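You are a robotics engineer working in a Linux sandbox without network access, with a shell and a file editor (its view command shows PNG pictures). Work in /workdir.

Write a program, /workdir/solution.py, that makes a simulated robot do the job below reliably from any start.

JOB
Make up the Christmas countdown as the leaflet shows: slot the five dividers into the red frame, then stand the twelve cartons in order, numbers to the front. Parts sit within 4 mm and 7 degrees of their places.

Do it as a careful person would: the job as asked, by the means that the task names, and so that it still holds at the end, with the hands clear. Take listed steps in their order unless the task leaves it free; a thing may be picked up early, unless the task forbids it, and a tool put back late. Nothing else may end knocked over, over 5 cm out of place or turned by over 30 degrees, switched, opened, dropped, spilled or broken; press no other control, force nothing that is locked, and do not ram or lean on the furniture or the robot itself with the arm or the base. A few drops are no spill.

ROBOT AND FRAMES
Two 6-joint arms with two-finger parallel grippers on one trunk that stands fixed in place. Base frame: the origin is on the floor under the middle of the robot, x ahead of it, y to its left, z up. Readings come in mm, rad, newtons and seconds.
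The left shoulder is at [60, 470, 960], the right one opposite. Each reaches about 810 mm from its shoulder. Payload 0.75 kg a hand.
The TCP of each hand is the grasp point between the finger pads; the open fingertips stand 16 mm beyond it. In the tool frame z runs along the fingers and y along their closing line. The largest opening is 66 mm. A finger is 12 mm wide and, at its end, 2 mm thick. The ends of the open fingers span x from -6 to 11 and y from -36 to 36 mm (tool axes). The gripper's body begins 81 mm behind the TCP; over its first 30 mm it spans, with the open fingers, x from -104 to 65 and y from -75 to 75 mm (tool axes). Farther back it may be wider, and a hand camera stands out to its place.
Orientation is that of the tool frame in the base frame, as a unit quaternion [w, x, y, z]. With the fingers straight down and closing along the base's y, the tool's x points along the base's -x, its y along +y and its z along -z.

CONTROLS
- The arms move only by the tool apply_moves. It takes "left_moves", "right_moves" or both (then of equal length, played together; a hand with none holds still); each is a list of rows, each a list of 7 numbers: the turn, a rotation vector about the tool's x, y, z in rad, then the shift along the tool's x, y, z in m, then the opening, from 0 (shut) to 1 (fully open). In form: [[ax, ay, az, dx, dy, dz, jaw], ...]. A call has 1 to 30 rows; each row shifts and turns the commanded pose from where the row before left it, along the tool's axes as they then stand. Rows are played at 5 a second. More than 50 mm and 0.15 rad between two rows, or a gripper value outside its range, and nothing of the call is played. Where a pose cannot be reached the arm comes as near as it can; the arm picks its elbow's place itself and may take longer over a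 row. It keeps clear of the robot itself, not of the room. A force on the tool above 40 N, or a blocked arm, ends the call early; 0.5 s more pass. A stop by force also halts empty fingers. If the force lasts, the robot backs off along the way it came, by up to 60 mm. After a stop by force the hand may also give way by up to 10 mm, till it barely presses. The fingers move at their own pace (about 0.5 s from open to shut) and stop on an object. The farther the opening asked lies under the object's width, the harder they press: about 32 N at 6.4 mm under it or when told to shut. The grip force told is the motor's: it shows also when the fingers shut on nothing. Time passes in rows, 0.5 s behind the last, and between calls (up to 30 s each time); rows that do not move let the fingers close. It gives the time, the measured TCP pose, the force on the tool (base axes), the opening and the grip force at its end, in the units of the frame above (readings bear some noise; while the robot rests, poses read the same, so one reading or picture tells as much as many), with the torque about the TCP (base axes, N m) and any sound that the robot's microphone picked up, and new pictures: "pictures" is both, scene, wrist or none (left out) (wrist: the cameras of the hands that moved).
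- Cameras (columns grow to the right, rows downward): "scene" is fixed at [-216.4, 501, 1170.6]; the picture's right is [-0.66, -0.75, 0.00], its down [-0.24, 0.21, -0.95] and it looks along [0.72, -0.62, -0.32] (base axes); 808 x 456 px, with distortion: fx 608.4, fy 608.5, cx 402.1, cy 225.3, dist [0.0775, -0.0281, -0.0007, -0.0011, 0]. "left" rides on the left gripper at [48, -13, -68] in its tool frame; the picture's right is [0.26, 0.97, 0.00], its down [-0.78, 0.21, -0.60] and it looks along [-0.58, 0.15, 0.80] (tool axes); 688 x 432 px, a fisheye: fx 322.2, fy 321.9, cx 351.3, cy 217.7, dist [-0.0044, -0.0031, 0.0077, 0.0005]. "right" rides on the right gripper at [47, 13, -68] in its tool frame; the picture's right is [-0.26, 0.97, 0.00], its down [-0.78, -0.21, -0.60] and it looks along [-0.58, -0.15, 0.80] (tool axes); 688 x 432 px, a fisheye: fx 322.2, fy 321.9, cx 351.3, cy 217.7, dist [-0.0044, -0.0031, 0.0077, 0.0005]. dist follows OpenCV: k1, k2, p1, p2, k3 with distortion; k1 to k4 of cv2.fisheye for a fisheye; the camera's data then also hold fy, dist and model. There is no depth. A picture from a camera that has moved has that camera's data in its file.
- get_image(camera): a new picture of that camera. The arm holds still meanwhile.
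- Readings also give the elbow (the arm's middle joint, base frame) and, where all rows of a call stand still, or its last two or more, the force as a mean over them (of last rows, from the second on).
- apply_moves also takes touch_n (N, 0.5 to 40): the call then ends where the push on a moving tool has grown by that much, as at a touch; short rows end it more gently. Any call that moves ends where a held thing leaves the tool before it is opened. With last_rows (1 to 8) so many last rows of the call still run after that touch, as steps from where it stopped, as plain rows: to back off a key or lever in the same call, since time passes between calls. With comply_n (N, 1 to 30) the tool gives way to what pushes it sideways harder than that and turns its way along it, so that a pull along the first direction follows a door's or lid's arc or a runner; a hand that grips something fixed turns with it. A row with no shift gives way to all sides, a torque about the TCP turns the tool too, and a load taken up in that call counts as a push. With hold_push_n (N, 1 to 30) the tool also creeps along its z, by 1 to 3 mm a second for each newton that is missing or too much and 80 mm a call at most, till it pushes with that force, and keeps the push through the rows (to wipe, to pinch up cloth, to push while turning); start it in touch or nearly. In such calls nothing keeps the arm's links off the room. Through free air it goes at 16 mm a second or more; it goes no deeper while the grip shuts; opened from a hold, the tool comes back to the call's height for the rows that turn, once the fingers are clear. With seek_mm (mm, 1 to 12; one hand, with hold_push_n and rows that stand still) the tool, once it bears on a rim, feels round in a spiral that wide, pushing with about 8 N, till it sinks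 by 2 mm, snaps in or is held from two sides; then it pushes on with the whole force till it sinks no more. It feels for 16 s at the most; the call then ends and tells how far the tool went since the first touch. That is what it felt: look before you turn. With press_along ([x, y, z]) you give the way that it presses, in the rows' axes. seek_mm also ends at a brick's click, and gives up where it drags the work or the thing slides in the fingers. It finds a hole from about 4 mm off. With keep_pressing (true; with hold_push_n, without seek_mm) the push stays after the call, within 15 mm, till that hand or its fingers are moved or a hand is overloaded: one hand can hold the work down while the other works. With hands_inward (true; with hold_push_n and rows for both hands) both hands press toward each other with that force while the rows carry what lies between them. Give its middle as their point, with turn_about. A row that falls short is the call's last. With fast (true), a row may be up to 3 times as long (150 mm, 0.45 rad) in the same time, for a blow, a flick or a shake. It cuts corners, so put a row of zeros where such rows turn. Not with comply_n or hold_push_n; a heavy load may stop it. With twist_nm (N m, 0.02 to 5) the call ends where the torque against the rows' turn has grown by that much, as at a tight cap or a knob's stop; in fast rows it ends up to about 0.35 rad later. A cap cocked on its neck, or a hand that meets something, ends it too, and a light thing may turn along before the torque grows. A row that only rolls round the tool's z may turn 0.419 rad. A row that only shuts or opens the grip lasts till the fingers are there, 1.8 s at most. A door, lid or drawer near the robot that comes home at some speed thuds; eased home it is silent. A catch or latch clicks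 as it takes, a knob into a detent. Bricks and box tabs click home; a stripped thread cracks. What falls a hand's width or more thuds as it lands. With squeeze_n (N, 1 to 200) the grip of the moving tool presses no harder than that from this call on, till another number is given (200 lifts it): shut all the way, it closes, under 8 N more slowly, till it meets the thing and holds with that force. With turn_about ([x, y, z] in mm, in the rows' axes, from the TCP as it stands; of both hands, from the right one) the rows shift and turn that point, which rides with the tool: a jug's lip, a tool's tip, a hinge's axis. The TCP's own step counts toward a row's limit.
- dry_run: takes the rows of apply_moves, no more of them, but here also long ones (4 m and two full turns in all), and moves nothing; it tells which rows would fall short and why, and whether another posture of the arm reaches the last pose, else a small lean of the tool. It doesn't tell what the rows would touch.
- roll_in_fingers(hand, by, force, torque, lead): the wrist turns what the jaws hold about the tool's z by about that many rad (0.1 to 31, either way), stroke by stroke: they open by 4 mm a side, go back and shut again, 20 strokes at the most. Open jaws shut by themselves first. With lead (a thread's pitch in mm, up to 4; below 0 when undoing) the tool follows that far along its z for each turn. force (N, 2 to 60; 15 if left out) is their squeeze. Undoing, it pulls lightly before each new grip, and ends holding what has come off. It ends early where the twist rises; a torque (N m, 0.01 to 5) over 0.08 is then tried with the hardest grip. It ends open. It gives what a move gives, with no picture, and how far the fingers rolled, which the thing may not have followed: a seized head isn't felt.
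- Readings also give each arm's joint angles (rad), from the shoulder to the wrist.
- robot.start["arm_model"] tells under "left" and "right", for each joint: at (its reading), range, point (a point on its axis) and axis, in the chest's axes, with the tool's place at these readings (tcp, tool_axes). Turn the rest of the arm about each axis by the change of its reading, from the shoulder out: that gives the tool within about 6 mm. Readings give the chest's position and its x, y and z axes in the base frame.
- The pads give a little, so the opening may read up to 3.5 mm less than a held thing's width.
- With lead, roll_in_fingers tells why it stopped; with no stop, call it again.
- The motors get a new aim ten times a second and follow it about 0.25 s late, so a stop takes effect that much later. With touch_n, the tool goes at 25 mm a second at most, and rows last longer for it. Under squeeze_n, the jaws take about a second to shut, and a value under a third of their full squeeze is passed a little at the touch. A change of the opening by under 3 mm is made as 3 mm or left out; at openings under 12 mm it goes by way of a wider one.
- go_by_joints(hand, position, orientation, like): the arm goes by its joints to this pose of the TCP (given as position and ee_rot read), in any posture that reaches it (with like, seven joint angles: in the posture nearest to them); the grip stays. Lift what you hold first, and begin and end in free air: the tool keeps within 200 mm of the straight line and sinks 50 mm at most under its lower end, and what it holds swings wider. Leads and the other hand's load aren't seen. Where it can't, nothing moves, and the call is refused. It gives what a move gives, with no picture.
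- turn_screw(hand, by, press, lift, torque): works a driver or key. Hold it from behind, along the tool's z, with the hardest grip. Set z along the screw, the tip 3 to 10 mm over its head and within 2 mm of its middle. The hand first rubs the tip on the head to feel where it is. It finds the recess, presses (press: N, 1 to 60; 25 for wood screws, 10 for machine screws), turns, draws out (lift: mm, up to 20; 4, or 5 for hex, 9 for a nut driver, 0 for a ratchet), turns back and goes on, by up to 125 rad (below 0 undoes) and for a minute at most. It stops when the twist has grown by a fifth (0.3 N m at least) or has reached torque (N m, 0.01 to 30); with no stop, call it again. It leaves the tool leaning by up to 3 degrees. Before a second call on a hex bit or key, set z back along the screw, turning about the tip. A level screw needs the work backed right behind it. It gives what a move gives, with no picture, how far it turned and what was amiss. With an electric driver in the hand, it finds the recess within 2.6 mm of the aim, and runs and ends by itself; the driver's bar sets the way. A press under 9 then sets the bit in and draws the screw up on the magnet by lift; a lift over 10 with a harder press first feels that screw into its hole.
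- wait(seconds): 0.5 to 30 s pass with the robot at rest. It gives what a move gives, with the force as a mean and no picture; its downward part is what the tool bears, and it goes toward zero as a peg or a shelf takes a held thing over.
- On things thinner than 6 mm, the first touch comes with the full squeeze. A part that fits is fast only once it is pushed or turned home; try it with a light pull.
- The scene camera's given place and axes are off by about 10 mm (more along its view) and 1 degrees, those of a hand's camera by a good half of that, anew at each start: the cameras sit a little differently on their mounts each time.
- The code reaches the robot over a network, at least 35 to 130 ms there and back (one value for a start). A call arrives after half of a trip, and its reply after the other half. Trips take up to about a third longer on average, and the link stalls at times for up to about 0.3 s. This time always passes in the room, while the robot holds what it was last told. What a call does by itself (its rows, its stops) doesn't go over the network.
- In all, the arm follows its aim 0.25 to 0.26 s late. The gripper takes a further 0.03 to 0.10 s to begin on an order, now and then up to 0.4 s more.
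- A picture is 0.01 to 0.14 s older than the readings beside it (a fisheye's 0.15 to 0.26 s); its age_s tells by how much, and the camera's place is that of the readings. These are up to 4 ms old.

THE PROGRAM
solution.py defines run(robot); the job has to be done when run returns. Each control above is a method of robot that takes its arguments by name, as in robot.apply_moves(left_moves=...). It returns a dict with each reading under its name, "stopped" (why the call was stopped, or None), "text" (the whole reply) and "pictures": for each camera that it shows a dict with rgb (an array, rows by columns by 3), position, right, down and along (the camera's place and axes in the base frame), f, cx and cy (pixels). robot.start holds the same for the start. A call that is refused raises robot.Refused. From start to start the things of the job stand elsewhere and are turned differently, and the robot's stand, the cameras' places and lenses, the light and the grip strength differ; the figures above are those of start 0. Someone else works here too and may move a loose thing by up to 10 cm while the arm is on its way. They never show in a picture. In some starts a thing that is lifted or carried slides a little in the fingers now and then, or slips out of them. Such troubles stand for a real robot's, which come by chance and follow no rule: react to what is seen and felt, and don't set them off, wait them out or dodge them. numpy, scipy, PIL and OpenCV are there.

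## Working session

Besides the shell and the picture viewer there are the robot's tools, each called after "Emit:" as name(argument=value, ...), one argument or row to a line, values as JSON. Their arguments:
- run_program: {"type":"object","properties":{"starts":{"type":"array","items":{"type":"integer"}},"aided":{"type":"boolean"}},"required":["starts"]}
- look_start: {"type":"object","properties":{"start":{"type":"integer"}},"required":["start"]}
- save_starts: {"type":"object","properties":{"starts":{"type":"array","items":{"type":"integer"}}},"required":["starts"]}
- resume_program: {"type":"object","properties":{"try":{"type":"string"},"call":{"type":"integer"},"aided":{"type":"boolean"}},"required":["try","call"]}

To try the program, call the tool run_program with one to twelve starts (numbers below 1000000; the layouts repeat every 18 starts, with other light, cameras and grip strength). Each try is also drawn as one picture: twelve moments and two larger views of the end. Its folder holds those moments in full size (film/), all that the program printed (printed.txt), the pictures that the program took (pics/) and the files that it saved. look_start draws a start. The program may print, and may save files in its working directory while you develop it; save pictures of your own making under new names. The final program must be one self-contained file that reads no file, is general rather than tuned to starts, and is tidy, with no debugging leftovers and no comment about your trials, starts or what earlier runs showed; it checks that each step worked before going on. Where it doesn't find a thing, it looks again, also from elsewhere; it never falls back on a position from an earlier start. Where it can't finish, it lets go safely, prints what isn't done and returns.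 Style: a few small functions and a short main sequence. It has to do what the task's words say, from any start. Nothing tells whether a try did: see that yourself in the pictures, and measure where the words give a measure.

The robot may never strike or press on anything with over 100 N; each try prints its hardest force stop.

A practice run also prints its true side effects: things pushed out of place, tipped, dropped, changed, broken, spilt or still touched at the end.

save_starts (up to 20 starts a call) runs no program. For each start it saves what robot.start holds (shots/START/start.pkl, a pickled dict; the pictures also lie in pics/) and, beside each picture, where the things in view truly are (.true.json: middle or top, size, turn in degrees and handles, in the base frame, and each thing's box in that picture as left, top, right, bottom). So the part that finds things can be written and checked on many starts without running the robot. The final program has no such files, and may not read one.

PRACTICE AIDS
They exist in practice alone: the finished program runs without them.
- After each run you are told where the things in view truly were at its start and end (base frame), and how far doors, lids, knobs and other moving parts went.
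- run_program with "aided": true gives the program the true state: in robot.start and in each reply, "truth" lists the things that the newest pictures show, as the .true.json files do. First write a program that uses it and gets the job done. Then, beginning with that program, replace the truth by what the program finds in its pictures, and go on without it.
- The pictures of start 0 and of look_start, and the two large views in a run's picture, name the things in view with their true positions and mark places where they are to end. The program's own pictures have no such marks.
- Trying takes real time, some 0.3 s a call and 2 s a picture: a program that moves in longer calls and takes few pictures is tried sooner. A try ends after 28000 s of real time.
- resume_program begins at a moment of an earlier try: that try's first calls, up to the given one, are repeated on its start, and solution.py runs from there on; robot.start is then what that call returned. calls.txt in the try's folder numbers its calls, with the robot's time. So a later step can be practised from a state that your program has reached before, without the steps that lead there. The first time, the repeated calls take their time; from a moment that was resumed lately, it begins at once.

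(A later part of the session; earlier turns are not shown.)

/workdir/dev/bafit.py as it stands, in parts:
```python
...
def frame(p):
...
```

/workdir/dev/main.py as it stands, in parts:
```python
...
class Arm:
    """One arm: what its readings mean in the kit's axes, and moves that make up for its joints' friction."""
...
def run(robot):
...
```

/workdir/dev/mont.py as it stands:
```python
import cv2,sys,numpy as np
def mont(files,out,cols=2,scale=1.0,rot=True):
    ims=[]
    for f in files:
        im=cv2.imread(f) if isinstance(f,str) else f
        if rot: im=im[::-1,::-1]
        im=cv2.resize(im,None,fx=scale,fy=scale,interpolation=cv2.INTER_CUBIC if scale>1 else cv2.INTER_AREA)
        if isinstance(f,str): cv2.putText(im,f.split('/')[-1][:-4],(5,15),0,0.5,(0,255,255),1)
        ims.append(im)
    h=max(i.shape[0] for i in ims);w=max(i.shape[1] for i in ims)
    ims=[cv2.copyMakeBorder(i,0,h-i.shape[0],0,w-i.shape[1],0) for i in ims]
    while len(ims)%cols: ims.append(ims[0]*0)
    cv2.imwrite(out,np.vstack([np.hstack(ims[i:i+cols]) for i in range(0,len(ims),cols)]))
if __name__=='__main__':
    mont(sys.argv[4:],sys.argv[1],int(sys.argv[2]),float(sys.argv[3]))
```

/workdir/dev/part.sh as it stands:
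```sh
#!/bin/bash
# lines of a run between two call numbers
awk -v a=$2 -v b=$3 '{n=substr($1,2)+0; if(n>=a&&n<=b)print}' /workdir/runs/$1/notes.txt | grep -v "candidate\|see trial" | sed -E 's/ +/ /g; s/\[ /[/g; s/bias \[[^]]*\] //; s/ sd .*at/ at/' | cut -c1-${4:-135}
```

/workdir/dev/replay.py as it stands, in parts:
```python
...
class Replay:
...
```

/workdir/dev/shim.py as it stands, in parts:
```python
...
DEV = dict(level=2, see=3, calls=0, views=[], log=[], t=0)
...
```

```bash
cd /workdir/dev; ./part.sh 021_start211 335 410 170
```

```text
[335 624] ease 17.5 [-0.7 0.1 -0.1 0. ] fz 3.7 elbow 1.15
[336 625] in hand 0.57 [-0.3 0.2 -0.5 0.1 -0.3 -0.4] 0.58 [-0.3 0.2 -0.5 0.1 -0.4 -0.4] shift 0.1
[336 625] frame right 1 0.69 [0.15 0.06 0. ] [-0.14 0.26 0.69] at [-0.1 1.32 0.76]
[336 625] down dip 0.0 end 6.0 foot 5.4 [1.91 0.43 2.4 ] [0.21 -0.06 0.32]
[340 630] frame right 1 0.68 [0.04 0.04 0.04] [-0.06 -0.21 -0.1 ] at [-0.18 1.17 0.28]
[340 630] see carton 2 (cream) 0.55 [0.56 0.02 0.2 ] [-1.64 -0.44 0.82]
[340 630] see carton 2 (cream) 0.55 [0.41 0.09 0.14] [-1.74 -0.77 1.07]
[340 630] RESULT carton 2 (cream) True 0.55 0.55 [-1.6 -0.4 0.8] [0.6 0. 0.2] frame [-0.2 1.2 0.4]
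[340 630] plan carton 3 (green) right lean 15 along 0 cost 0 (0 + 0) direct 0 to [42. -21. 3.] twist 180
[342 636] frame right 1 0.65 [-0.03 0.05 -0.01] [0.57 0.05 -0.02] at [-0.19 1.18 0.36]
[342 636] see carton 3 (green) 0.62 [0.32 -0.16 -1. ] [-0.17 -0.14 0.11]
[344 638] ease 62.3 [0.1 -0. -1.2 -0.1] fz 3.4 elbow 1.85
[345 640] ease 56.3 [0.4 -0.1 -0.8 -0. ] fz 4.9 elbow 1.85
[346 641] ease 50.3 [0.5 0.2 -1.4 -0.1] fz 4.4 elbow 1.85
[347 642] pinched 1.9 lean 15.2 along -0.4 height 48.4 lateral -0.4
[350 648] in hand 0.65 [0.1 -0.1 -0.6 -0.2 -0.1 0.1] 0.66 [0.1 -0.1 -0.6 -0.2 -0.1 0.1] shift 0.0
[350 648] frame right 1 0.65 [0.01 -0.02 0.04] [-0.22 0.05 0.27] at [-0.18 1.32 0.35]
[352 650] ease 40.0 [1.3 0.7 0.5 -0.4] fz 4.0 elbow 0.97
[353 651] in hand 0.63 [0.1 -0.1 -0.6 -0.1 -0.1 0.1] 0.63 [0.1 -0.1 -0.6 -0.1 -0.1 0.1] shift 0.0
[353 651] frame right 1 0.64 [0.05 0.04 -0. ] [0.1 0.19 0.25] at [-0.17 1.25 0.31]
[354 653] ease 36.0 [-2.3 -0.6 -2.8 0.3] fz 0.0 elbow 0.98
[355 654] ease 33.5 [-0.5 0.8 -3.3 0.4] fz 3.1 elbow 0.99
[356 655] ease 32.5 [-1.2 0.2 -3.5 0.3] fz 2.0 elbow 1.00
[357 656] ease 32.0 [-1.1 0.2 -3.4 0.3] fz 0.5 elbow 1.00
[358 657] ease 31.5 [-1.8 -0.3 -3. 0.2] fz 0.3 elbow 1.00
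[359 659] ease 25.8 [1.2 1.2 1.4 0.3] fz 1.2 elbow 1.01
[360 660] ease 23.5 [1.2 -0.3 2.1 -0.1] fz 2.6 elbow 1.02
[361 661] ease 21.5 [0.8 -0.4 2.9 -0.1] fz 3.3 elbow 1.03
[362 662] ease 20.0 [1.2 -0.6 2.4 -0.3] fz 2.5 elbow 1.03
[363 664] ease 18.2 [-0.2 -0.8 1.8 -0.2] fz 3.7 elbow 1.03
[364 664] ease 17.5 [-0.5 -1. -0.6 -0.4] fz 2.3 elbow 1.03
[365 665] in hand 0.44 [-0. -0. -0.2 -0.1 0. 0.2] 0.44 [0. -0. -0.2 -0.1 0.1 0.2] shift 0.1
[365 665] frame right 1 0.66 [0.09 0.07 -0.01] [-0.14 0.37 0.3 ] at [-0.18 1.28 0.24]
[365 665] down dip 0.0 end 6.0 foot 5.4 [1.73 1.06 2.4 ] [0.13 -0.37 0.11]
[369 670] frame right 1 0.68 [0.04 0.01 0.03] [0.07 -0.21 0.06] at [-0.25 1.18 -0.05]
[369 670] see carton 3 (green) 0.45 [0.13 -0.11 -0.19] [-1.33 -1.03 -0.1 ]
[369 670] see carton 3 (green) 0.45 [-0.32 0.01 -0.22] [-1.51 -1.59 0.36]
[369 670] RESULT carton 3 (green) True 0.45 0.45 [-1.3 -1. -0.1] [0.1 -0.1 -0.2] frame [-0.2 1.2 -0. ]
[369 670] plan carton 4 (pink) left lean 15 along 0 cost 20 (0 + 0) direct 1281 to [-191.49 59.19 0. ] twist 0
[372 684] frame left 1 0.36 [0.05 -0.05 0.06] [0.31 0.8 0.35] at [-0.25 1.23 -0.02]
[372 684] frame left 9 0.45 [0.01 -0.31 -0.05] [4.71 0.98 -9.4 ] at [-0.25 1.23 -0.02]
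[372 684] see carton 4 (pink) 0.35 [0.2 0.19 0.28] [5.6 2.77 2.68]
[372 684] see carton 4 (pink) 0.35 [0.21 0.12 0.33] [5.67 2.75 2.62]
[374 688] ease 65.1 [0.4 0.8 1.4 0.2] fz 4.6 elbow 1.15
[375 689] ease 59.1 [-1.1 1. -1.4 0.4] fz 2.3 elbow 1.15
[376 690] ease 53.1 [-0.6 -0. -0.9 0.4] fz 3.7 elbow 1.15
[377 692] pinched 2.1 lean 15.3 along -1.1 height 51.3 lateral 0.7
[380 698] in hand 0.56 [-0.1 -0.3 0.2 0.3 0.1 1.5] 0.65 [-0.7 -0.4 0.3 0.2 1. 2.8] shift 1.7
[380 698] SLID
[380 698] frame left 1 0.23 [0.36 0.67 0.53] [-59.69 -68.88 -82.35] at [-0.27 1.35 -0.96]
[380 698] frame left 9 0.19 [3.92 8.75 10.42] [-136.09 -173.61 -197.85] at [-0.27 1.35 -0.96]
[380 698] TROUBLE the frame is not where it was
[384 706] in hand 0.51 [0.4 0. -0. -0.1 0.7 1. ] 0.52 [0.1 0. -0.1 -0.3 1.2 1.9] shift 1.0
[384 706] frame left 1 0.22 [-0.59 0.91 1.67] [38.49 -69.39 -146.69] at [-0.27 1.35 -0.96]
[384 706] frame left 9 0.22 [1.55 -0.76 -0.99] [-50.52 59.5 147.24] at [-0.27 1.35 -0.96]
[386 710] in hand 0.48 [0.2 0.1 -0.1 -0.1 0.8 1.2] 0.56 [-0.1 0.2 -0.3 -0.3 1.4 2.1] shift 1.2
[386 710] SLID
[386 710] frame left 1 0.39 [0.02 0.38 0.16] [1.73 -3.22 -3.45] at [-0.27 1.35 -0.96]
[386 710] frame left 9 0.3 [-2.8 -2.99 -5.03] [26.2 3.59 -43.74] at [-0.27 1.35 -0.96]
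[388 717] in hand 0.49 [0.3 -0. -0.2 -0.1 -0.1 -0.1] 0.52 [0.4 0.6 -0.6 0. -0.2 -0.3] shift 0.5
[388 717] frame left 1 0.29 [2.11 1.25 0.41] [-21.48 -26.87 -13.22] at [-0.27 1.35 -0.96]
[388 717] frame left 9 0 [0. 0. 0.] [0. 0. 0.] at [-0.27 1.35 -0.96]
[388 717] TROUBLE the frame is not seen
[392 726] in hand 0.56 [-0. -0.1 0.1 -0. -0.1 -0.2] 0.55 [0.1 -0.1 0.2 -0. -0.2 -0.4] shift 0.2
[392 726] frame left 1 0.17 [1.57 -10.72 5.82] [-39.64 66.24 131.38] at [-0.27 1.35 -0.96]
[392 726] frame left 9 0.1 [0.96 -14.72 8.9 ] [-36.78 69.09 124.01] at [-0.27 1.35 -0.96]
[394 731] in hand 0.54 [-0. 0.1 -0. -0. -0. -0. ] 0.54 [-0.1 0.1 -0.1 -0. 0. 0. ] shift 0.0
[394 731] frame left 1 0.11 [-1.32 12.63 -11.11] [-15.59 93.82 113.22] at [-0.27 1.35 -0.96]
[394 731] frame left 9 0.11 [-0.91 9.74 -8.58] [-12.41 96.35 117.36] at [-0.27 1.35 -0.96]
[396 738] in hand 0.50 [0.2 0. -0.2 -0.1 -0.2 -0.2] 0.51 [0.3 0.6 -0.7 0. -0.4 -0.4] shift 0.6
[396 738] frame left 1 0 [0. 0. 0.] [-0. 0. 0.] at [-0.27 1.35 -0.96]
[396 738] frame left 9 0 [0. 0. 0.] [-0. 0. 0.] at [-0.27 1.35 -0.96]
[396 738] TROUBLE the frame is not seen
[400 748] in hand 0.55 [-0.1 -0. 0.1 -0. -0.1 -0.2] 0.56 [-0.1 0. 0.1 0. -0.2 -0.3] shift 0.2
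[400 748] frame left 1 0.08 [1.84 -15.28 8. ] [-40.33 65.1 127.14] at [-0.27 1.35 -0.96]
[400 748] frame left 9 0.1 [1.43 -10.89 8.88] [-49.61 66.66 133.62] at [-0.27 1.35 -0.96]
[402 752] in hand 0.56 [-0.2 0.2 -0.1 -0. -0. -0. ] 0.56 [-0.2 0.2 -0.1 -0. -0. 0. ] shift 0.1
[402 752] frame left 1 0.1 [-1.39 13.26 -11.53] [-9.16 94.01 112.1 ] at [-0.27 1.35 -0.96]
[402 752] frame left 9 0.14 [-0.77 8.11 -6.98] [1.45 99.13 118.03] at [-0.27 1.35 -0.96]
[404 759] in hand 0.51 [0.1 -0. -0.3 -0.2 -0.3 -0.2] 0.53 [0.3 0.4 -0.5 -0. -0.4 -0.4] shift 0.5
[404 759] frame left 1 0.32 [-0.18 0.26 -0.54] [-10.55 158.56 66.46] at [-0.27 1.35 -0.96]
[404 759] frame left 9 0.25 [-3.23 1.9 2.13] [-37.53 10.18 4.81] at [-0.27 1.35 -0.96]
[404 759] TROUBLE the frame is not seen
[408 768] in hand 0.51 [-0.2 0. 0.1 -0. -0.2 -0.2] 0.51 [-0.2 -0. 0.1 -0. -0.3 -0.3] shift 0.1
[408 768] frame left 1 0 [0. 0. 0.] [-0. -0. -0.] at [-0.27 1.35 -0.96]
[408 768] frame left 9 0 [0. 0. 0.] [-0. -0. -0.] at [-0.27 1.35 -0.96]
[410 772] in hand 0.54 [-0.2 0.2 -0. -0. 0. 0.1] 0.56 [-0.3 0.1 -0. -0.1 0. 0.1] shift 0.1
[410 772] frame left 1 0.07 [-1.43 13.61 -11.78] [-9.39 92.65 110.09] at [-0.27 1.35 -0.96]
[410 772] frame left 9 0.07 [-1.4 14.52 -12.56] [-12.56 91.48 110.73] at [-0.27 1.35 -0.96]
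```

```bash
cd /workdir/dev; python show.py 21_211 2 1.1 372 380 384 386; grep -E "^\[(372|380|384|386) " ../runs/021_start211/notes.txt | grep frame; grep -E "frame left" ../runs/021_start211/notes.txt | awk '{print $1,$5,$6}' | tr '\n' ';'
```

```text
[372 684] frame left 1 0.36 [ 0.05 -0.05  0.06] [0.31 0.8  0.35] sd [1.53 1.38 1.29] [0.22 0.74 0.51] at [-0.25  1.23 -0.02]
[372 684] frame left 9 0.45 [ 0.01 -0.31 -0.05] [ 4.71  0.98 -9.4 ] sd [4.58 4.15 3.87] [0.29 1.09 0.64] at [-0.25  1.23 -0.02]
[380 698] frame left 1 0.23 [0.36 0.67 0.53] [-59.69 -68.88 -82.35] sd [12.59 14.16  3.27] [1.33 1.07 1.14] at [-0.27  1.35 -0.96]
[380 698] frame left 9 0.19 [ 3.92  8.75 10.42] [-136.09 -173.61 -197.85] sd [37.77 42.49  9.8 ] [10.21  6.04  5.54] at [-0.27  1.35 -0.96]
[380 698] TROUBLE the frame is not where it was
[384 706] frame left 1 0.22 [-0.59  0.91  1.67] [  38.49  -69.39 -146.69] sd [12.16 13.59  2.32] [1.43 1.85 1.86] at [-0.27  1.35 -0.96]
[384 706] frame left 9 0.22 [ 1.55 -0.76 -0.99] [-50.52  59.5  147.24] sd [36.48 40.76  6.96] [0.53 0.44 1.16] at [-0.27  1.35 -0.96]
[386 710] frame left 1 0.39 [0.02 0.38 0.16] [ 1.73 -3.22 -3.45] sd [12.12 13.58  2.59] [0.27 0.28 0.74] at [-0.27  1.35 -0.96]
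[386 710] frame left 9 0.3 [-2.8  -2.99 -5.03] [ 26.2    3.59 -43.74] sd [36.37 40.73  7.76] [0.52 0.62 1.62] at [-0.27  1.35 -0.96]
[4 1 0.6;[6 1 0.58;[8 1 0.58;[10 1 0.62;[12 1 0.66;[14 1 0.55;[16 1 0.61;[18 1 0.49;[52 1 0.6;[54 1 0.56;[56 1 0.47;[58 1 0.56;[60 1 0.59;[62 1 0.49;[64 1 0.66;[66 1 0.62;[68 1 0.59;[70 1 0.61;[72 1 0.47;[74 1 0.57;[76 1 0.58;[78 1 0.59;[80 1 0.64;[82 1 0.53;[118 1 0.66;[120 1 0.46;[122 1 0.49;[124 1 0.62;[126 1 0.56;[128 1 0.55;[130 1 0.65;[132 1 0.57;[195 1 0.39;[195 9 0.45;[203 1 0.49;[206 1 0.43;[220 1 0.43;[224 1 0.45;[226 1 0.38;[226 9 0.38;[372 1 0.36;[372 9 0.45;[380 1 0.23;[380 9 0.19;[384 1 0.22;[384 9 0.22;[386 1 0.39;[386 9 0.3;[388 1 0.29;[388 9 0;[392 1 0.17;[392 9 0.1;[394 1 0.11;[394 9 0.11;[396 1 0;[396 9 0;[400 1 0.08;[400 9 0.1;[402 1 0.1;[402 9 0.14;[404 1 0.32;[404 9 0.25;[408 1 0;[408 9 0;[410 1 0.07;[410 9 0.07;[412 1 0.16;[412 9 0.12;[416 1 0.16;[416 9 0.13;[418 1 0.08;[418 9 0.1;[420 1 0;[420 9 0.25;[424 1 0.12;[424 9 0.12;[426 1 0.07;[426 9 0;[428 1 0.15;[428 9 0;[432 1 0;[432 9 0.28;[436 1 0.04;[436 9 0.28;[440 1 0;[440 9 0.32;[444 1 0.3;[444 9 0.27;[448 1 0.33;[448 9 0.34;[452 1 0.32;[452 9 0.32;[456 1 0.28;[456 9 0.34;
```

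View /workdir/dev/a.png

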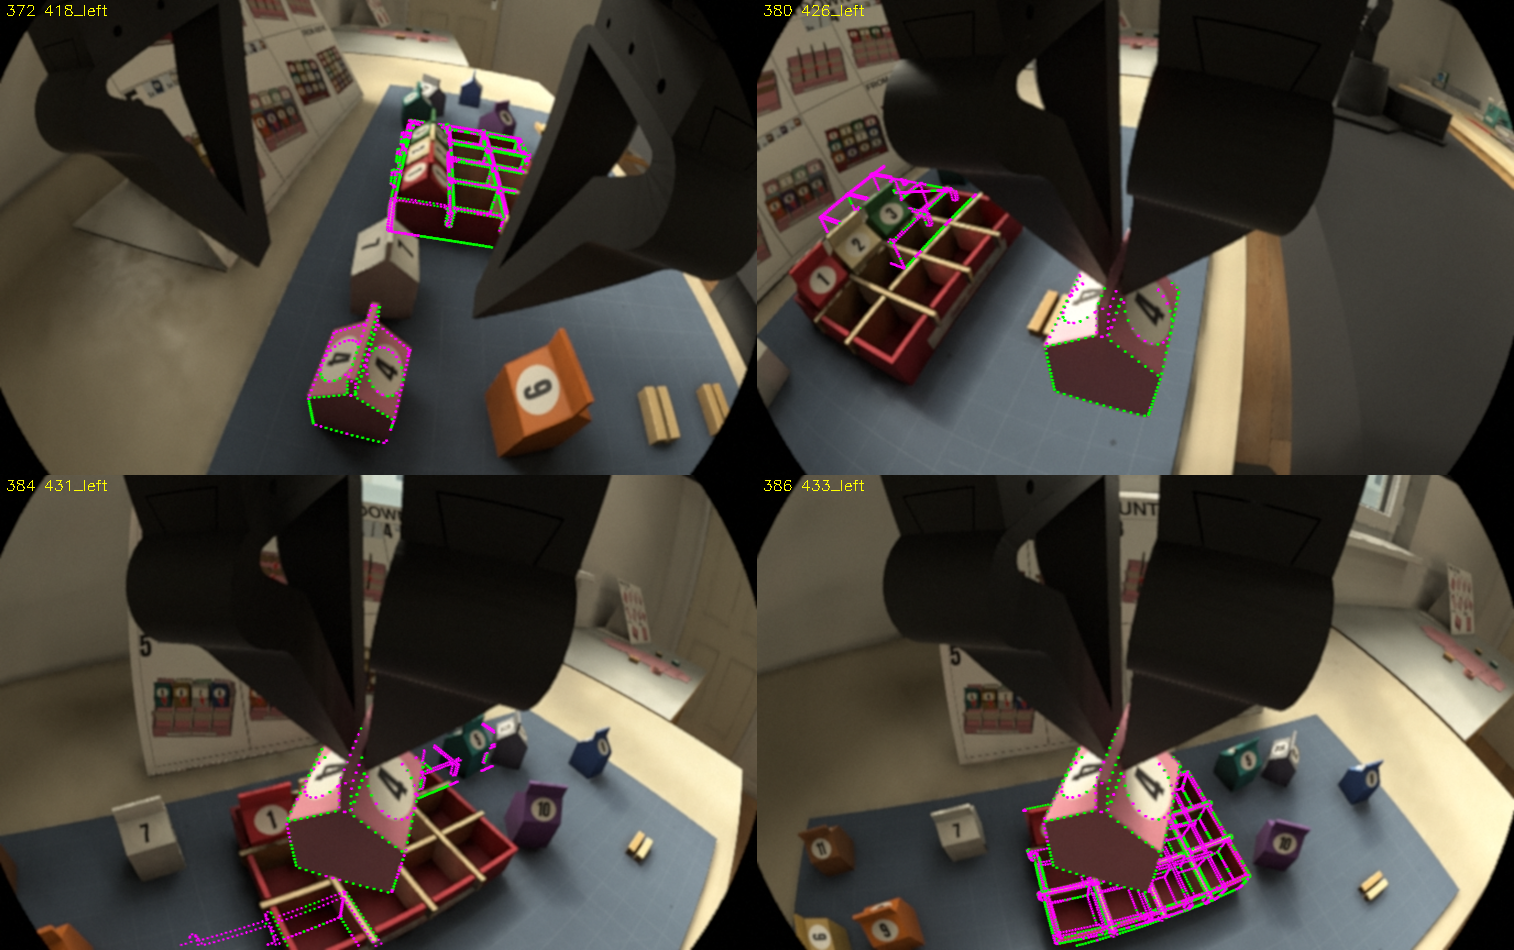

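```bash
cd /workdir/dev; cat t30.py; echo ----; cat t44.py; echo ----; cat t45.py | head -40; echo ---; cat shim.py; cat replay.py
```

```text
import replay,show,sys,pickle,importlib.util,numpy as np
def own(n):
    spec=importlib.util.spec_from_file_location('sol',show.folder(n)+'/solution.py');m=importlib.util.module_from_spec(spec);sys.modules['sol']=m;spec.loader.exec_module(m);m.DEV['replay']=True;return m
if __name__=='__main__':
  n=sys.argv[1]; last=int(sys.argv[2]); m=own(n); m.DEV['level']=0; r=replay.Replay(n,True); r.mod=m; out=[]
  pick=m.Bench.pick; held=m.Bench.see_held; st={}
  def p(s,t,h): pick(s,t,h); st['prior']=s.in_hand.copy(); st['n']=0; st['pinch']=h.pinch
  def sh(s,view,arm):
    st['n']+=1
    out.append(dict(call=m.DEV['calls'],n=st['n'],name=s.held.name,prior=st['prior'],pinch=st['pinch'],fingers=arm.fingers,blocks=s.blocks(view,s.held),view={k:v for k,v in view.__dict__.items()}))
    held(s,view,arm)
    if m.DEV['calls']>last: raise KeyboardInterrupt
  m.Bench.pick=p; m.Bench.see_held=sh
  try: m.run(r)
  except KeyboardInterrupt: pass
  for o in out: o['view']['image']=o['view']['image'].astype(np.float16)
  pickle.dump(out,open(f'held_{n}.pkl','wb')); print(len(out))
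----
import replay,show,sys,pickle,numpy as np,t30,glob
from multiprocessing import Pool
def job(n):
    m=t30.own(n); m.DEV['level']=0; r=replay.Replay(n,True); r.mod=m; out=[]; see=m.Bench.see; last=[0]; cal=m.Arm.calibrate; fr=[]
    def s(self,view,thing,doubt,guess=None):
        if thing.name!='trial' and last[0]!=m.DEV['calls']:
            last[0]=m.DEV['calls']
            out.append(dict(run=n,call=last[0],name=thing.name,kind='pick' if guess is None else 'put',guess=thing.place if guess is None else guess,blocks=self.blocks(view,thing),camera=view.camera,fingers=view.arm.fingers,width=view.width))
        return see(self,view,thing,doubt,guess)
    def c(self,view,frame,blocks):
        cal(self,view,frame,blocks); p=np.linalg.inv(view.camera)@frame.place
        fr.append((n,m.DEV['calls'],len(m.visible_edges(view,frame.shape,p,blocks)[0]),view.shows_frame,m.DEV['old'][0] if 'old' in m.DEV else 0,self.width))
    m.Bench.see=s; m.Arm.calibrate=c; m.run(r); return out,fr
with Pool(2) as p: R=p.map(job,['20_'+d.split('start')[1] for d in glob.glob('/workdir/runs/020_*')],1)
pickle.dump((sum((r[0] for r in R),[]),sum((r[1] for r in R),[])),open('sees.pkl','wb'))
----
import replay,show,sys,pickle,numpy as np,cv2,collections,types
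m=replay.module(); m.DEV['level']=0; rng=np.random.default_rng(0)
S,_=pickle.load(open('sees.pkl','rb')); R=collections.defaultdict(list)
def view(o):
    d=show.folder(o['run']); r=show.load(d)['log'][o['call']][2]; side=list(r['pictures'])[0]
    arm=types.SimpleNamespace(camera=lambda:o['camera'],width=o['width'],fingers=o['fingers'])
    return m.View(dict(r['pictures'][side],rgb=cv2.imread(show.files(d)[o['call']])[:,:,::-1]),arm)
def sd(*a): return np.diag(np.r_[np.radians(a[:3]),a[3:]]**2)
if __name__=='__main__':
  for o in S:
    if o['kind']!='put' or 'carton' in o['name']: continue
    v=view(o); shape=m.LONG if 'long' in o['name'] else m.SHORT; g=m.inv(o['camera'])@o['guess']
    for tag,off in(('true',m.pose()),('rim',m.inv(m.pose((rng.choice([-1,1])*.085,0,0),(0,0,6.5)))),('high13',m.pose(shift=(0,0,-13))),('high4',m.pose(shift=(0,0,-4)))):
        h=g@off; n,f=(m.fit(v,shape,h,d,o['blocks']) for d in(sd(.4,1.5,.3,.6,.7,.7),sd(4,1.5,.5,.6,1,7)))
        R[tag].append((n.quality,f.quality,f.quality-n.quality,m.gap(h,n.place)[5],m.gap(h,f.place)[5]))
  for k in R:
    a=np.array(R[k]); print(k,len(a))
    for i,t in enumerate(('near','far','far-near','z near','z far')): print('   ',t,np.percentile(a[:,i],[0,10,50,90,100]))
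---


# ---- development shim
import pickle, time, traceback, sys
np.set_printoptions(precision=2, suppress=True, linewidth=200)
DEV = dict(level=2, see=3, calls=0, views=[], log=[], t=0)
def note(*a, level=1):
    if level <= DEV["level"]:
        if DEV.get("replay"): print("[%d %.0f]" % (DEV["calls"], DEV["t"]), *a)
        else:
            with open("notes.txt", "a") as f: print("[%d %.0f]" % (DEV["calls"], DEV["t"]), *a, file=f)
def record(view, fits):
    best = max(fits, key=lambda f: f.quality); d = DEV.pop("drawn", {}).get(best.quality)
    DEV["old"] = np.array([f.quality for f in fits] + [d[1] if d else 0])
    if d: view.__dict__.setdefault("drawn", []).append(d[0])
def keep(view):
    view.call = DEV["calls"]; view.__dict__.setdefault("drawn", []); DEV["views"].append(dict(call=view.call, drawn=view.drawn, camera=view.camera))
def robot_frame(bench, place):
    T = inv(bench.arms[0].placement()) @ place
    return T[:3, 3].round(1), round(float(np.degrees(np.arctan2(T[1, 0], T[0, 0]))), 1)
class Recorder:
    def __init__(s, robot): s.robot = robot; s.start = robot.start; s.Refused = robot.Refused; s.save("start", {}, robot.start)
    def save(s, name, kw, r):
        d = dict(r); DEV["t"] = r.get("time", DEV["t"])
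        if d.get("pictures"): d["pictures"] = {k: {a: b for a, b in p.items() if a != "rgb"} for k, p in d["pictures"].items()}
        if r.get("truth"): DEV["truth"] = r["truth"]
        DEV["log"].append((name, kw, d))
    def __getattr__(s, name):
        def call(**kw):
            r = getattr(s.robot, name)(**kw); DEV["calls"] += 1; s.save(name, kw, r); return r
        return call
_run = run
def run(robot):
    t0 = time.time(); c0 = time.process_time()
    try: _run(Recorder(robot))
    except Exception: traceback.print_exc(file=sys.stdout)
    print("real", round(time.time() - t0), "cpu", round(time.process_time() - c0), "calls", DEV["calls"], "sim", DEV["t"])
    if not DEV.get("replay"):
        pickle.dump(dict(log=DEV["log"], fits=DEV.get("fits"), views=[{k: v for k, v in d.items() if k not in ("image", "clear")} for d in DEV["views"]]), open("log.pkl", "wb"))
import sys,glob,cv2,numpy as np,pickle,importlib.util
import show
class Replay:
    Refused=Exception
    def __init__(s,n,exact=False):
        s.dir=show.folder(n); s.log=show.load(s.dir)['log']; s.i=0; s.start=dict(s.log[0][2]); s.exact=exact
        s.start['pictures']={k:dict(p,rgb=cv2.imread(f'{s.dir}/pics/000_{k}.png')[:,:,::-1]) for k,p in s.start['pictures'].items()}
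    def get(s):
        r=dict(s.log[s.i][2])
        if r.get('pictures'): r['pictures']={k:dict(p,rgb=cv2.imread(show.files(s.dir)[s.i])[:,:,::-1]) for k,p in r['pictures'].items()}
        return r
    def go_by_joints(s,**k): s.i+=1; return s.get()
    def apply_moves(s,**k):
        if s.exact: s.i+=1; return s.get()
        if k.get('pictures'):
            s.i+=1
            while not s.log[s.i][2].get('pictures'): s.i+=1
            s.mod.DEV['calls']=s.i-1
            return s.get()
        return s.log[max(s.i,2)][2]
def module():
    spec=importlib.util.spec_from_file_location('sol','/workdir/solution.py');m=importlib.util.module_from_spec(spec);spec.loader.exec_module(m);m.DEV['replay']=True;return m
if __name__=='__main__':
    m=module();m.DEV['level']=1;r=Replay(sys.argv[1],'exact' in sys.argv);r.mod=m;m.run(r)
    calls=[int(a) for a in sys.argv[2:] if a.isdigit()]
    if calls:
        V={v['call']:v for v in m.DEV['views']}
        show.mont([show.overlay(r.dir,V[c],1.35) for c in calls],'/workdir/dev/a.png',2,1,False)
```

```bash
cd /workdir/dev; cat > t50.py <<'E'
import replay,show,sys,pickle,numpy as np,t30
n=sys.argv[1]; last=int(sys.argv[2])
m=t30.own(n); m.DEV['level']=0; r=replay.Replay(n,True); r.mod=m; cal=m.Arm.calibrate
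def c(self,view,frame,blocks):
    a=np.sqrt(np.diag(frame.doubt)); b=np.sqrt(np.diag(self.doubt))
    cal(self,view,frame,blocks)
    if self.side=='left' and m.DEV['calls']>120:
        print(m.DEV['calls'],'frame',(a*[57,57,57,1,1,1]).round(1),'->',(np.sqrt(np.diag(frame.doubt))*[57,57,57,1,1,1]).round(1),'base',b[3:6].round(1),np.sqrt(np.diag(self.doubt))[3:6].round(1), np.linalg.eigvalsh(self.doubt).min())
    if m.DEV['calls']>=last: raise KeyboardInterrupt
m.Arm.calibrate=c
try: m.run(r)
except KeyboardInterrupt: pass
E
time python t50.py 21_211 386
```

```text
122 frame [0. 0. 0. 0. 0. 0.] -> [0. 0. 0. 0. 0. 0.] base [11.7  8.7  4.4] [11.7  8.7  4.3] 1.1731627158049658e-08
124 frame [0. 0. 0. 0. 0. 0.] -> [0. 0. 0. 0. 0. 0.] base [11.7  8.7  4.3] [11.7  8.7  4.3] 7.302778324460527e-09
126 frame [0. 0. 0. 0. 0. 0.] -> [0. 0. 0. 0. 0. 0.] base [11.7  8.7  4.3] [11.7  8.7  4.2] 1.3530910490187382e-08
128 frame [0. 0. 0. 0. 0. 0.] -> [0. 0. 0. 0. 0. 0.] base [11.7  8.7  4.2] [11.7  8.7  4.1] 1.7510094822377194e-08
130 frame [0. 0. 0. 0. 0. 0.] -> [0. 0. 0. 0. 0. 0.] base [11.7  8.7  4.1] [11.7  8.7  4.1] 1.0017399689589028e-08
132 frame [0. 0. 0. 0. 0. 0.] -> [0. 0. 0. 0. 0. 0.] base [11.7  8.7  4.1] [11.7  8.7  4. ] 7.496996288138408e-09
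195 frame [0.  0.  0.1 0.4 0.4 0. ] -> [0.  0.  0.2 1.  1.  0. ] base [11.7  8.7  4. ] [34.9 26.1 11.3] 1.0470368226096068e-07
203 frame [0.  0.  0.2 1.  1.  0. ] -> [0.  0.  0.2 0.8 0.8 0. ] base [34.9 26.1 11.3] [34.6 26.  10.4] 2.4065038434826034e-08
206 frame [0.  0.  0.2 0.8 0.8 0. ] -> [0.  0.  0.1 0.6 0.6 0. ] base [34.6 26.  10.4] [34.  25.7  9.9] 1.0524258027874216e-08
220 frame [0.  0.  0.6 1.5 1.6 0. ] -> [0.  0.  0.2 0.7 0.8 0. ] base [34.  25.7  9.9] [33.9 25.6  9.8] 5.668884992643581e-09
224 frame [0.  0.  0.2 0.7 0.8 0. ] -> [0.  0.  0.1 0.5 0.6 0. ] base [33.9 25.6  9.8] [33.9 25.6  9.7] 2.0477712751174358e-08
226 frame [0.  0.  0.1 0.5 0.6 0. ] -> [0.  0.  0.1 0.5 0.5 0. ] base [33.9 25.6  9.7] [33.7 25.4  9. ] 5.2969106159049074e-08
372 frame [0.  0.  0.1 0.4 0.4 0. ] -> [0.  0.  0.2 1.1 1.1 0. ] base [33.7 25.4  9. ] [96.5 72.1 23.5] 2.1835536542259577e-07
380 frame [0.  0.  0.2 1.1 1.1 0. ] -> [0.  0.  0.2 1.1 1.1 0. ] base [96.5 72.1 23.5] [96.5 72.1 23.5] 8.374171181426351e-07
Starting over: the frame is not where it was
384 frame [0.  0.  0.2 1.1 1.1 0. ] -> [0.  0.  0.2 1.1 1.1 0. ] base [96.5 72.1 23.5] [96.5 72.1 23.5] 8.375621901527778e-07
386 frame [0.  0.  0.2 1.1 1.1 0. ] -> [0.  0.  0.2 1.1 1.1 0. ] base [96.5 72.1 23.5] [96.5 72.1 23.5] 8.375623830524149e-07
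real	0m56.377s
user	1m38.441s
sys	0m0.271s
```

```bash
cd /workdir/dev; cat > t51.py <<'E'
import glob,re,numpy as np,sys
for f in sorted(glob.glob('/workdir/runs/02[01]_*/notes.txt')):
    L=[l for l in open(f) if re.match(r'\[\d+ \d+\] frame ',l)]
    P=[]
    for l in L:
        m=re.match(r'\[(\d+) \d+\] frame (\w+) (\d) ([\d.]+) \[(.*?)\] \[(.*?)\] sd \[(.*?)\]',l)
        P.append((int(m[1]),m[2],int(m[3]),float(m[4]),np.array(m[6].split(),float),np.array(m[7].split(),float)))
    n=sum(p[2]==1 for p in P); w=sum(p[2]==9 for p in P)
    print(f.split('/')[3],n,'views',w,'widened')
    for i,p in enumerate(P):
        if p[2]==9:
            a=P[i-1]; best=a[3] if a[3]>.3 else 0
            if p[3]>max(best+.05,.42) and not ('211' in f and p[0]>372):
                nx=[q for q in P[i+1:] if q[1]==p[1]][:1]
                print('   ',p[0],p[1],'%.2f -> %.2f'%(a[3],p[3]),a[4].round(1),p[4].round(1),'sd',a[5].round(1),'next',[(q[0],q[3],q[4].round(1)) for q in nx])
E
python t51.py
```

```text
020_start102 131 views 6 widened
020_start103 142 views 7 widened
020_start104 118 views 11 widened
020_start105 79 views 13 widened
020_start106 126 views 18 widened
    176 left 0.15 -> 0.47 [0.7 0.5 0.7] [-0.6  2.3  5.7] sd [0.9 0.9 0.7] next [(178, 0.37, array([-2.9,  2.4,  3.2]))]
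    178 left 0.37 -> 0.50 [-2.9  2.4  3.2] [-6.2  2.2  2.9] sd [1.4 1.5 0.9] next [(181, 0.51, array([-0.2,  0.5,  0.3]))]
    213 left 0.38 -> 0.51 [ 3.8  0.2 -0.2] [10.4 -1.6 -3.7] sd [1.5 1.5 1. ] next [(215, 0.51, array([4.7, 1.9, 1.4]))]
    316 right 0.36 -> 0.58 [0.9 0.  0.7] [ 4.4 -0.7  0.2] sd [0.8 0.8 0.6] next [(327, 0.55, array([-0.3, -0. , -0.4]))]
020_start109 88 views 8 widened
020_start110 149 views 10 widened
020_start111 131 views 7 widened
    80 left 0.27 -> 0.83 [-0.7 -0.5 -0. ] [ 0.2  2.3 -0.9] sd [0.5 0.5 0.5] next [(94, 0.86, array([ 0.3, -1.6,  0.7]))]
020_start116 152 views 3 widened
020_start118 79 views 10 widened
020_start17 147 views 2 widened
020_start7 107 views 21 widened
    260 left 0.42 -> 0.48 [-0.1  0.  -0. ] [-0.4  0.4 -0.6] sd [0.8 0.8 0.7] next [(268, 0.42, array([ 0.5,  0.4, -0.2]))]
021_start205 163 views 14 widened
021_start206 131 views 5 widened
021_start207 149 views 4 widened
021_start208 126 views 9 widened
021_start209 129 views 11 widened
    54 left 0.33 -> 0.51 [ 1.3 -1.5 -0.6] [ 6.5 -1.8 -2.4] sd [1.5 1.4 1.4] next [(56, 0.54, array([0. , 1.9, 1.4]))]
    383 left 0.42 -> 0.48 [-0.1 -0.3 -0.1] [-0.8 -3.8 -0.7] sd [1.3 1.  1.1] next [(391, 0.55, array([-0.1,  0.7,  1.1]))]
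021_start210 189 views 28 widened
    483 right 0.41 -> 0.47 [-0.6  0.3  0.1] [-1.1  0.6 -0.7] sd [0.9 0.9 0.6] next [(492, 0.51, array([-0.5,  0.2, -0.1]))]
021_start211 135 views 31 widened
    195 left 0.39 -> 0.45 [ 0.1 -0.2 -0.2] [-1.7 -1.5 -2.2] sd [1.2 1.1 1. ] next [(203, 0.49, array([-0.7,  0.4, -0.5]))]
    372 left 0.36 -> 0.45 [0.3 0.8 0.4] [ 4.7  1.  -9.4] sd [1.5 1.4 1.3] next [(380, 0.23, array([-59.7, -68.9, -82.4]))]
021_start212 142 views 4 widened
021_start213 139 views 7 widened
021_start214 134 views 6 widened
021_start215 168 views 3 widened
021_start216 145 views 12 widened
    587 left 0.40 -> 0.51 [0.1 0.2 0.1] [ 0.3  0.3 -0.3] sd [0.8 0.8 0.6] next [(590, 0.47, array([-0.4, -0.4,  0.4]))]
```

```bash
cd /workdir/dev; grep -n "TROUBLE" ../runs/021_start210/notes.txt; grep -E "candidate|assigned" ../runs/021_start210/notes.txt | sed -E 's/ +/ /g; s/\[ /[/g' | awk 'NR<=38' | cut -c1-150
```

```text
529:[381 684] TROUBLE carton 4 (pink) is not seen
[67 141] candidate [60.81 -301.2 -0.31] 4 [0.4 0.38 0.37] [-0.31 -1.57 -1.4 ]
[67 141] candidate [-39.91 231.62 0.52] -22 [0.4 0.41 0.47] [-0.15 -0.73 -1.8 ]
[67 141] candidate [-24.46 -226.32 0.13] 10 [0.46 0.39 0.42] [-1.24 -0.64 -1.07]
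[67 141] candidate [-24.23 -301.52 0.1 ] -9 [0.44 0.5 0.4 ] [-1.57 -1.05 -0.48]
[67 141] candidate [-24.69 150.52 0. ] -9 [0.41 0.43 0.49] [-0.07 -0.13 -0.31]
[67 141] candidate [-213.38 -53.95 0.12] 0 [0.1 0.17 0.15] [-0. 0.01 0.01]
[67 141] candidate [-24.59 -150.97 0.18] -5 [0.46 0.43 0.39] [-0.83 -1.23 -0.57]
[67 141] candidate [-25.17 300.31 0.49] -14 [0.51 0.49 0.33] [-0.3 -0.49 -1.22]
[67 141] candidate [-213.87 37.87 -0. ] -1 [0.16 0.22 0.15] [-0.04 -0.04 -0.02]
[67 141] candidate [60.27 -149.33 -0.32] 9 [0.39 0.42 0.45] [-1.47 -0.56 -0.54]
[67 141] candidate [-167.84 37.47 0.18] -1 [0.13 0.09 0.14] [-0.05 -0.05 -0.06]
[67 141] candidate [-188.4 226.67 0.23] 0 [0.13 0.14 0.16] [-0.57 -0.5 -0.37]
[67 141] candidate [60.54 301.17 0.23] 9 [0.48 0.43 0.48] [-0.53 -0.93 -1.36]
[67 141] candidate [-192.44 1.85 -0.1 ] 0 [0.2 0.23 0.15] [-0.51 -0.42 -0.31]
[67 141] candidate [-99.79 2.58 0.32] -1 [0.07 0.14 0.1 ] [-0.21 -0.21 -0.21]
[67 141] candidate [60.34 -225.73 -0.1 ] -15 [0.49 0.44 0.41] [-0.58 -0.55 -0.46]
[67 141] candidate [-168.35 -37.69 0.05] 1 [0.13 0.1 0.12] [-0.13 -0.07 -0.04]
[67 141] candidate [60.08 150.77 -0.04] 4 [0.38 0.45 0.36] [-0.05 -0.04 -0.03]
[67 141] candidate [-196.61 69.95 -0.56] 2 [0.11 0.07 0.15] [-0.15 -0.1 -0.02]
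[67 141] candidate [-87.1 20.87 0.05] 0 [0.17 0.13 0.14] [-0.21 -0.22 -0.22]
[67 141] candidate [-208.42 -29.34 0.28] -1 [0.15 0.08 0.16] [-0.49 -0.35 -0.15]
[67 141] candidate [-144.16 -62.79 -0.05] 1 [0.12 0.1 0.15] [-0.26 -0.34 -0.33]
[67 141] candidate [-163.87 -6.9 0.06] 1 [0.12 0.17 0.08] [-0.07 -0.07 -0.05]
[67 141] candidate [-219.01 195.08 -0.1 ] 1 [0.12 0.12 0.12] [-0.13 -0.1 -0.07]
[67 141] assigned carton 1 (red) (array([524.1, -228.4, 735.7]), 3.3) 0.1
[67 141] assigned carton 2 (cream) (array([441.8, 223.9, 738.3]), -9.3) 0.02
[67 141] assigned carton 3 (green) (array([439.4, -152.9, 737. ]), 10.0) 0.05
[67 141] assigned carton 5 (teal) (array([524.6, -76.5, 736.3]), 8.9) 0.07
[67 141] assigned carton 6 (gold) (array([442.4, 373.7, 739.4]), -14.9) 0.02
[67 141] assigned carton 7 (white) (array([526.6, 223.6, 737.8]), 4.0) 0.03
[67 141] assigned carton 8 (blue) (array([439.1, -228.1, 736.6]), -8.9) 0.1
[67 141] assigned carton 9 (orange) (array([427.1, 305.1, 739.2]), -22.3) 0.15
[67 141] assigned carton 10 (purple) (array([439.8, -77.5, 737.3]), -5.8) 0.02
[67 141] assigned carton 11 (brown) (array([528.1, 374. , 738.7]), 8.5) 0.01
[67 141] assigned carton 12 (grey) (array([524.2, -152.9, 736.2]), -15.2) 0.05
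[67 141] candidate [-185.75 -0.19 0.18] 0 [0.39 0.37 0.24] 
[67 141] candidate [-130.88 -0.02 -0.24] 0 [0.44 0.5 0.36] 
[67 141] candidate [-234.76 228. -0.04] 0 [0.27 0.13 0.08] 
```

```bash
cd /workdir/dev; grep -E "candidate|assigned" ../runs/021_start210/notes.txt | sed -E 's/ +/ /g; s/\[ /[/g' | grep -E "candidate \[(5|6)[0-9]\.[0-9]* 2[0-3]|carton 4" | cut -c1-150; grep -E "frame left 1" ../runs/021_start210/notes.txt | awk '{print $1,$6}' | head -30 | tr '\n' ' '; python show.py 21_210 2 1.1 59 61 63 65 raw
```

```text
[100 216] candidate [60.67 225.98 0.56] -4 [0.52 0.44 0.5 ] [-0.14 -0.54 -0.36]
[100 216] assigned carton 4 (pink) (array([528.3, 298.9, 737.8]), -4.4) 0.01
[419 754] candidate [60.68 225.99 0.17] -4 [0.5 0.46 0.47] [-0.1 -0.54 -0.35]
[419 754] assigned carton 4 (pink) (array([528.4, 299.3, 740.5]), -4.6) 0.04
[4 0.55 [6 0.63 [8 0.66 [10 0.58 [12 0.63 [14 0.61 [16 0.62 [18 0.56 [53 0.68 [55 0.56 [57 0.49 [59 0.57 [61 0.61 [63 0.5 [65 0.65 [67 0.6 [69 0.7 [71 0.46 [73 0.53 [75 0.54 [77 0.56 [79 0.53 [81 0.65 [83 0.55 [119 0.66 [121 0.43 [123 0.46 [125 0.59 [127 0.58 [129 0.54 
```

```bash
cd /workdir/dev; grep -E "assigned" ../runs/021_start210/notes.txt | awk '{print $1,$4,$5,$6}' | awk '{a[$1]=a[$1]" "$2 $3 $4} END{for(k in a)print k,a[k]}'; grep -E "candidate" ../runs/021_start210/notes.txt | sed -E 's/ +/ /g; s/\[ /[/g' | grep "^\[67 " | tail -29 | cut -c1-100; for r in ../runs/02[01]_*; do echo -n "$(basename $r):$(grep -E 'assigned' $r/notes.txt | awk '{print $1}' | sort -u | wc -l) "; done
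```

```text
[419  carton4(pink) carton5(teal) carton6(gold) carton7(white) carton8(blue) carton9(orange) carton10(purple) carton11(brown) carton12(grey)
[100  carton1(red) carton2(cream) carton3(green) carton4(pink) carton5(teal) carton6(gold) carton7(white) carton8(blue) carton9(orange) carton10(purple) carton11(brown) carton12(grey) longdivider1 longdivider2 shortdivider1 shortdivider3
[67  carton1(red) carton2(cream) carton3(green) carton5(teal) carton6(gold) carton7(white) carton8(blue) carton9(orange) carton10(purple) carton11(brown) carton12(grey) longdivider1 longdivider2 shortdivider1 shortdivider2 shortdivider3
[133  carton1(red) carton2(cream) carton3(green) carton5(teal) carton6(gold) carton7(white) carton8(blue) carton9(orange) carton10(purple) carton11(brown) carton12(grey) longdivider1 longdivider2 shortdivider1 shortdivider2 shortdivider3
[67 141] candidate [-185.75 -0.19 0.18] 0 [0.39 0.37 0.24] 
[67 141] candidate [-130.88 -0.02 -0.24] 0 [0.44 0.5 0.36] 
[67 141] candidate [-234.76 228. -0.04] 0 [0.27 0.13 0.08] 
[67 141] candidate [-233.06 -243.97 -0.03] 0 [0.24 0.23 0.24] 
[67 141] candidate [-265.29 -351.4 -0.09] 0 [0.17 0.15 0. ] 
[67 141] candidate [-78.76 13.09 0.33] 0 [0.17 0.16 0.18] 
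[67 141] candidate [-233.56 -139.06 -0.08] 1 [0.26 0.16 0.23] 
[67 141] candidate [-262.02 -251.71 0.09] 1 [0.12 0.24 0.08] 
[67 141] candidate [-234.67 132.74 0.03] 0 [0.29 0.12 0.23] 
[67 141] candidate [-180.63 232.62 0.11] 0 [0.17 0.17 0.12] 
[67 141] candidate [-207.71 15.51 -0.21] 0 [0.21 0.13 0.23] 
[67 141] candidate [-150.36 4.67 0.33] 0 [0.13 0.13 0.09] 
[67 141] candidate [-261.89 298.2 -0.1 ] 1 [0.14 0.09 0.23] 
[67 141] candidate [-139.86 -247.07 0.2 ] -1 [0.18 0.16 0.2 ] 
[67 141] candidate [-179.67 226.58 0.24] 0 [0.31 0.3 0.48] 
[67 141] candidate [-140.48 -225.78 0.15] 0 [0.43 0.28 0.33] 
[67 141] candidate [-120.78 226.26 -0.04] 0 [0.35 0.34 0.31] 
[67 141] candidate [-131.03 -0.78 -0.17] -1 [0.27 0.3 0.22] 
[67 141] candidate [-185.98 3.1 -0.09] -1 [0. 0.22 0. ] 
[67 141] candidate [-230.18 264.05 -0.02] 0 [0.25 0.13 0.29] 
[67 141] candidate [-233.1 -261.28 -0.06] 0 [0.24 0.07 0.22] 
[67 141] candidate [-84.27 -12.25 0.13] 0 [0.17 0.18 0.12] 
[67 141] candidate [-265.33 -339.77 -0.03] 0 [0.18 0.09 0. ] 
[67 141] candidate [-233.26 -181.63 -0.03] 0 [0.26 0.2 0.12] 
[67 141] candidate [-234.73 185.74 -0.02] 0 [0.3 0.21 0.12] 
[67 141] candidate [-207.62 -3.11 -0.29] 0 [0.19 0.21 0.13] 
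[67 141] candidate [-151.69 -2.8 -0.09] -1 [0.1 0.13 0.17] 
[67 141] candidate [-261.97 -261.94 -0.06] 1 [0.12 0.21 0. ] 
[67 141] candidate [-201.54 226.29 0.06] 0 [0.15 0.25 0.09] 
020_start102:1 020_start103:1 020_start104:1 020_start105:1 020_start106:1 020_start109:1 020_start110:2 020_start111:1 020_start116:2 020_start118:1 020_start17:1 020_start7:1 021_start205:2 021_start206:1 021_start207:2 021_start208:1 021_start209:1 021_start210:4 021_start211:3 021_start212:1 021_start213:1 021_start214:1 021_start215:2 021_start216:1 
```

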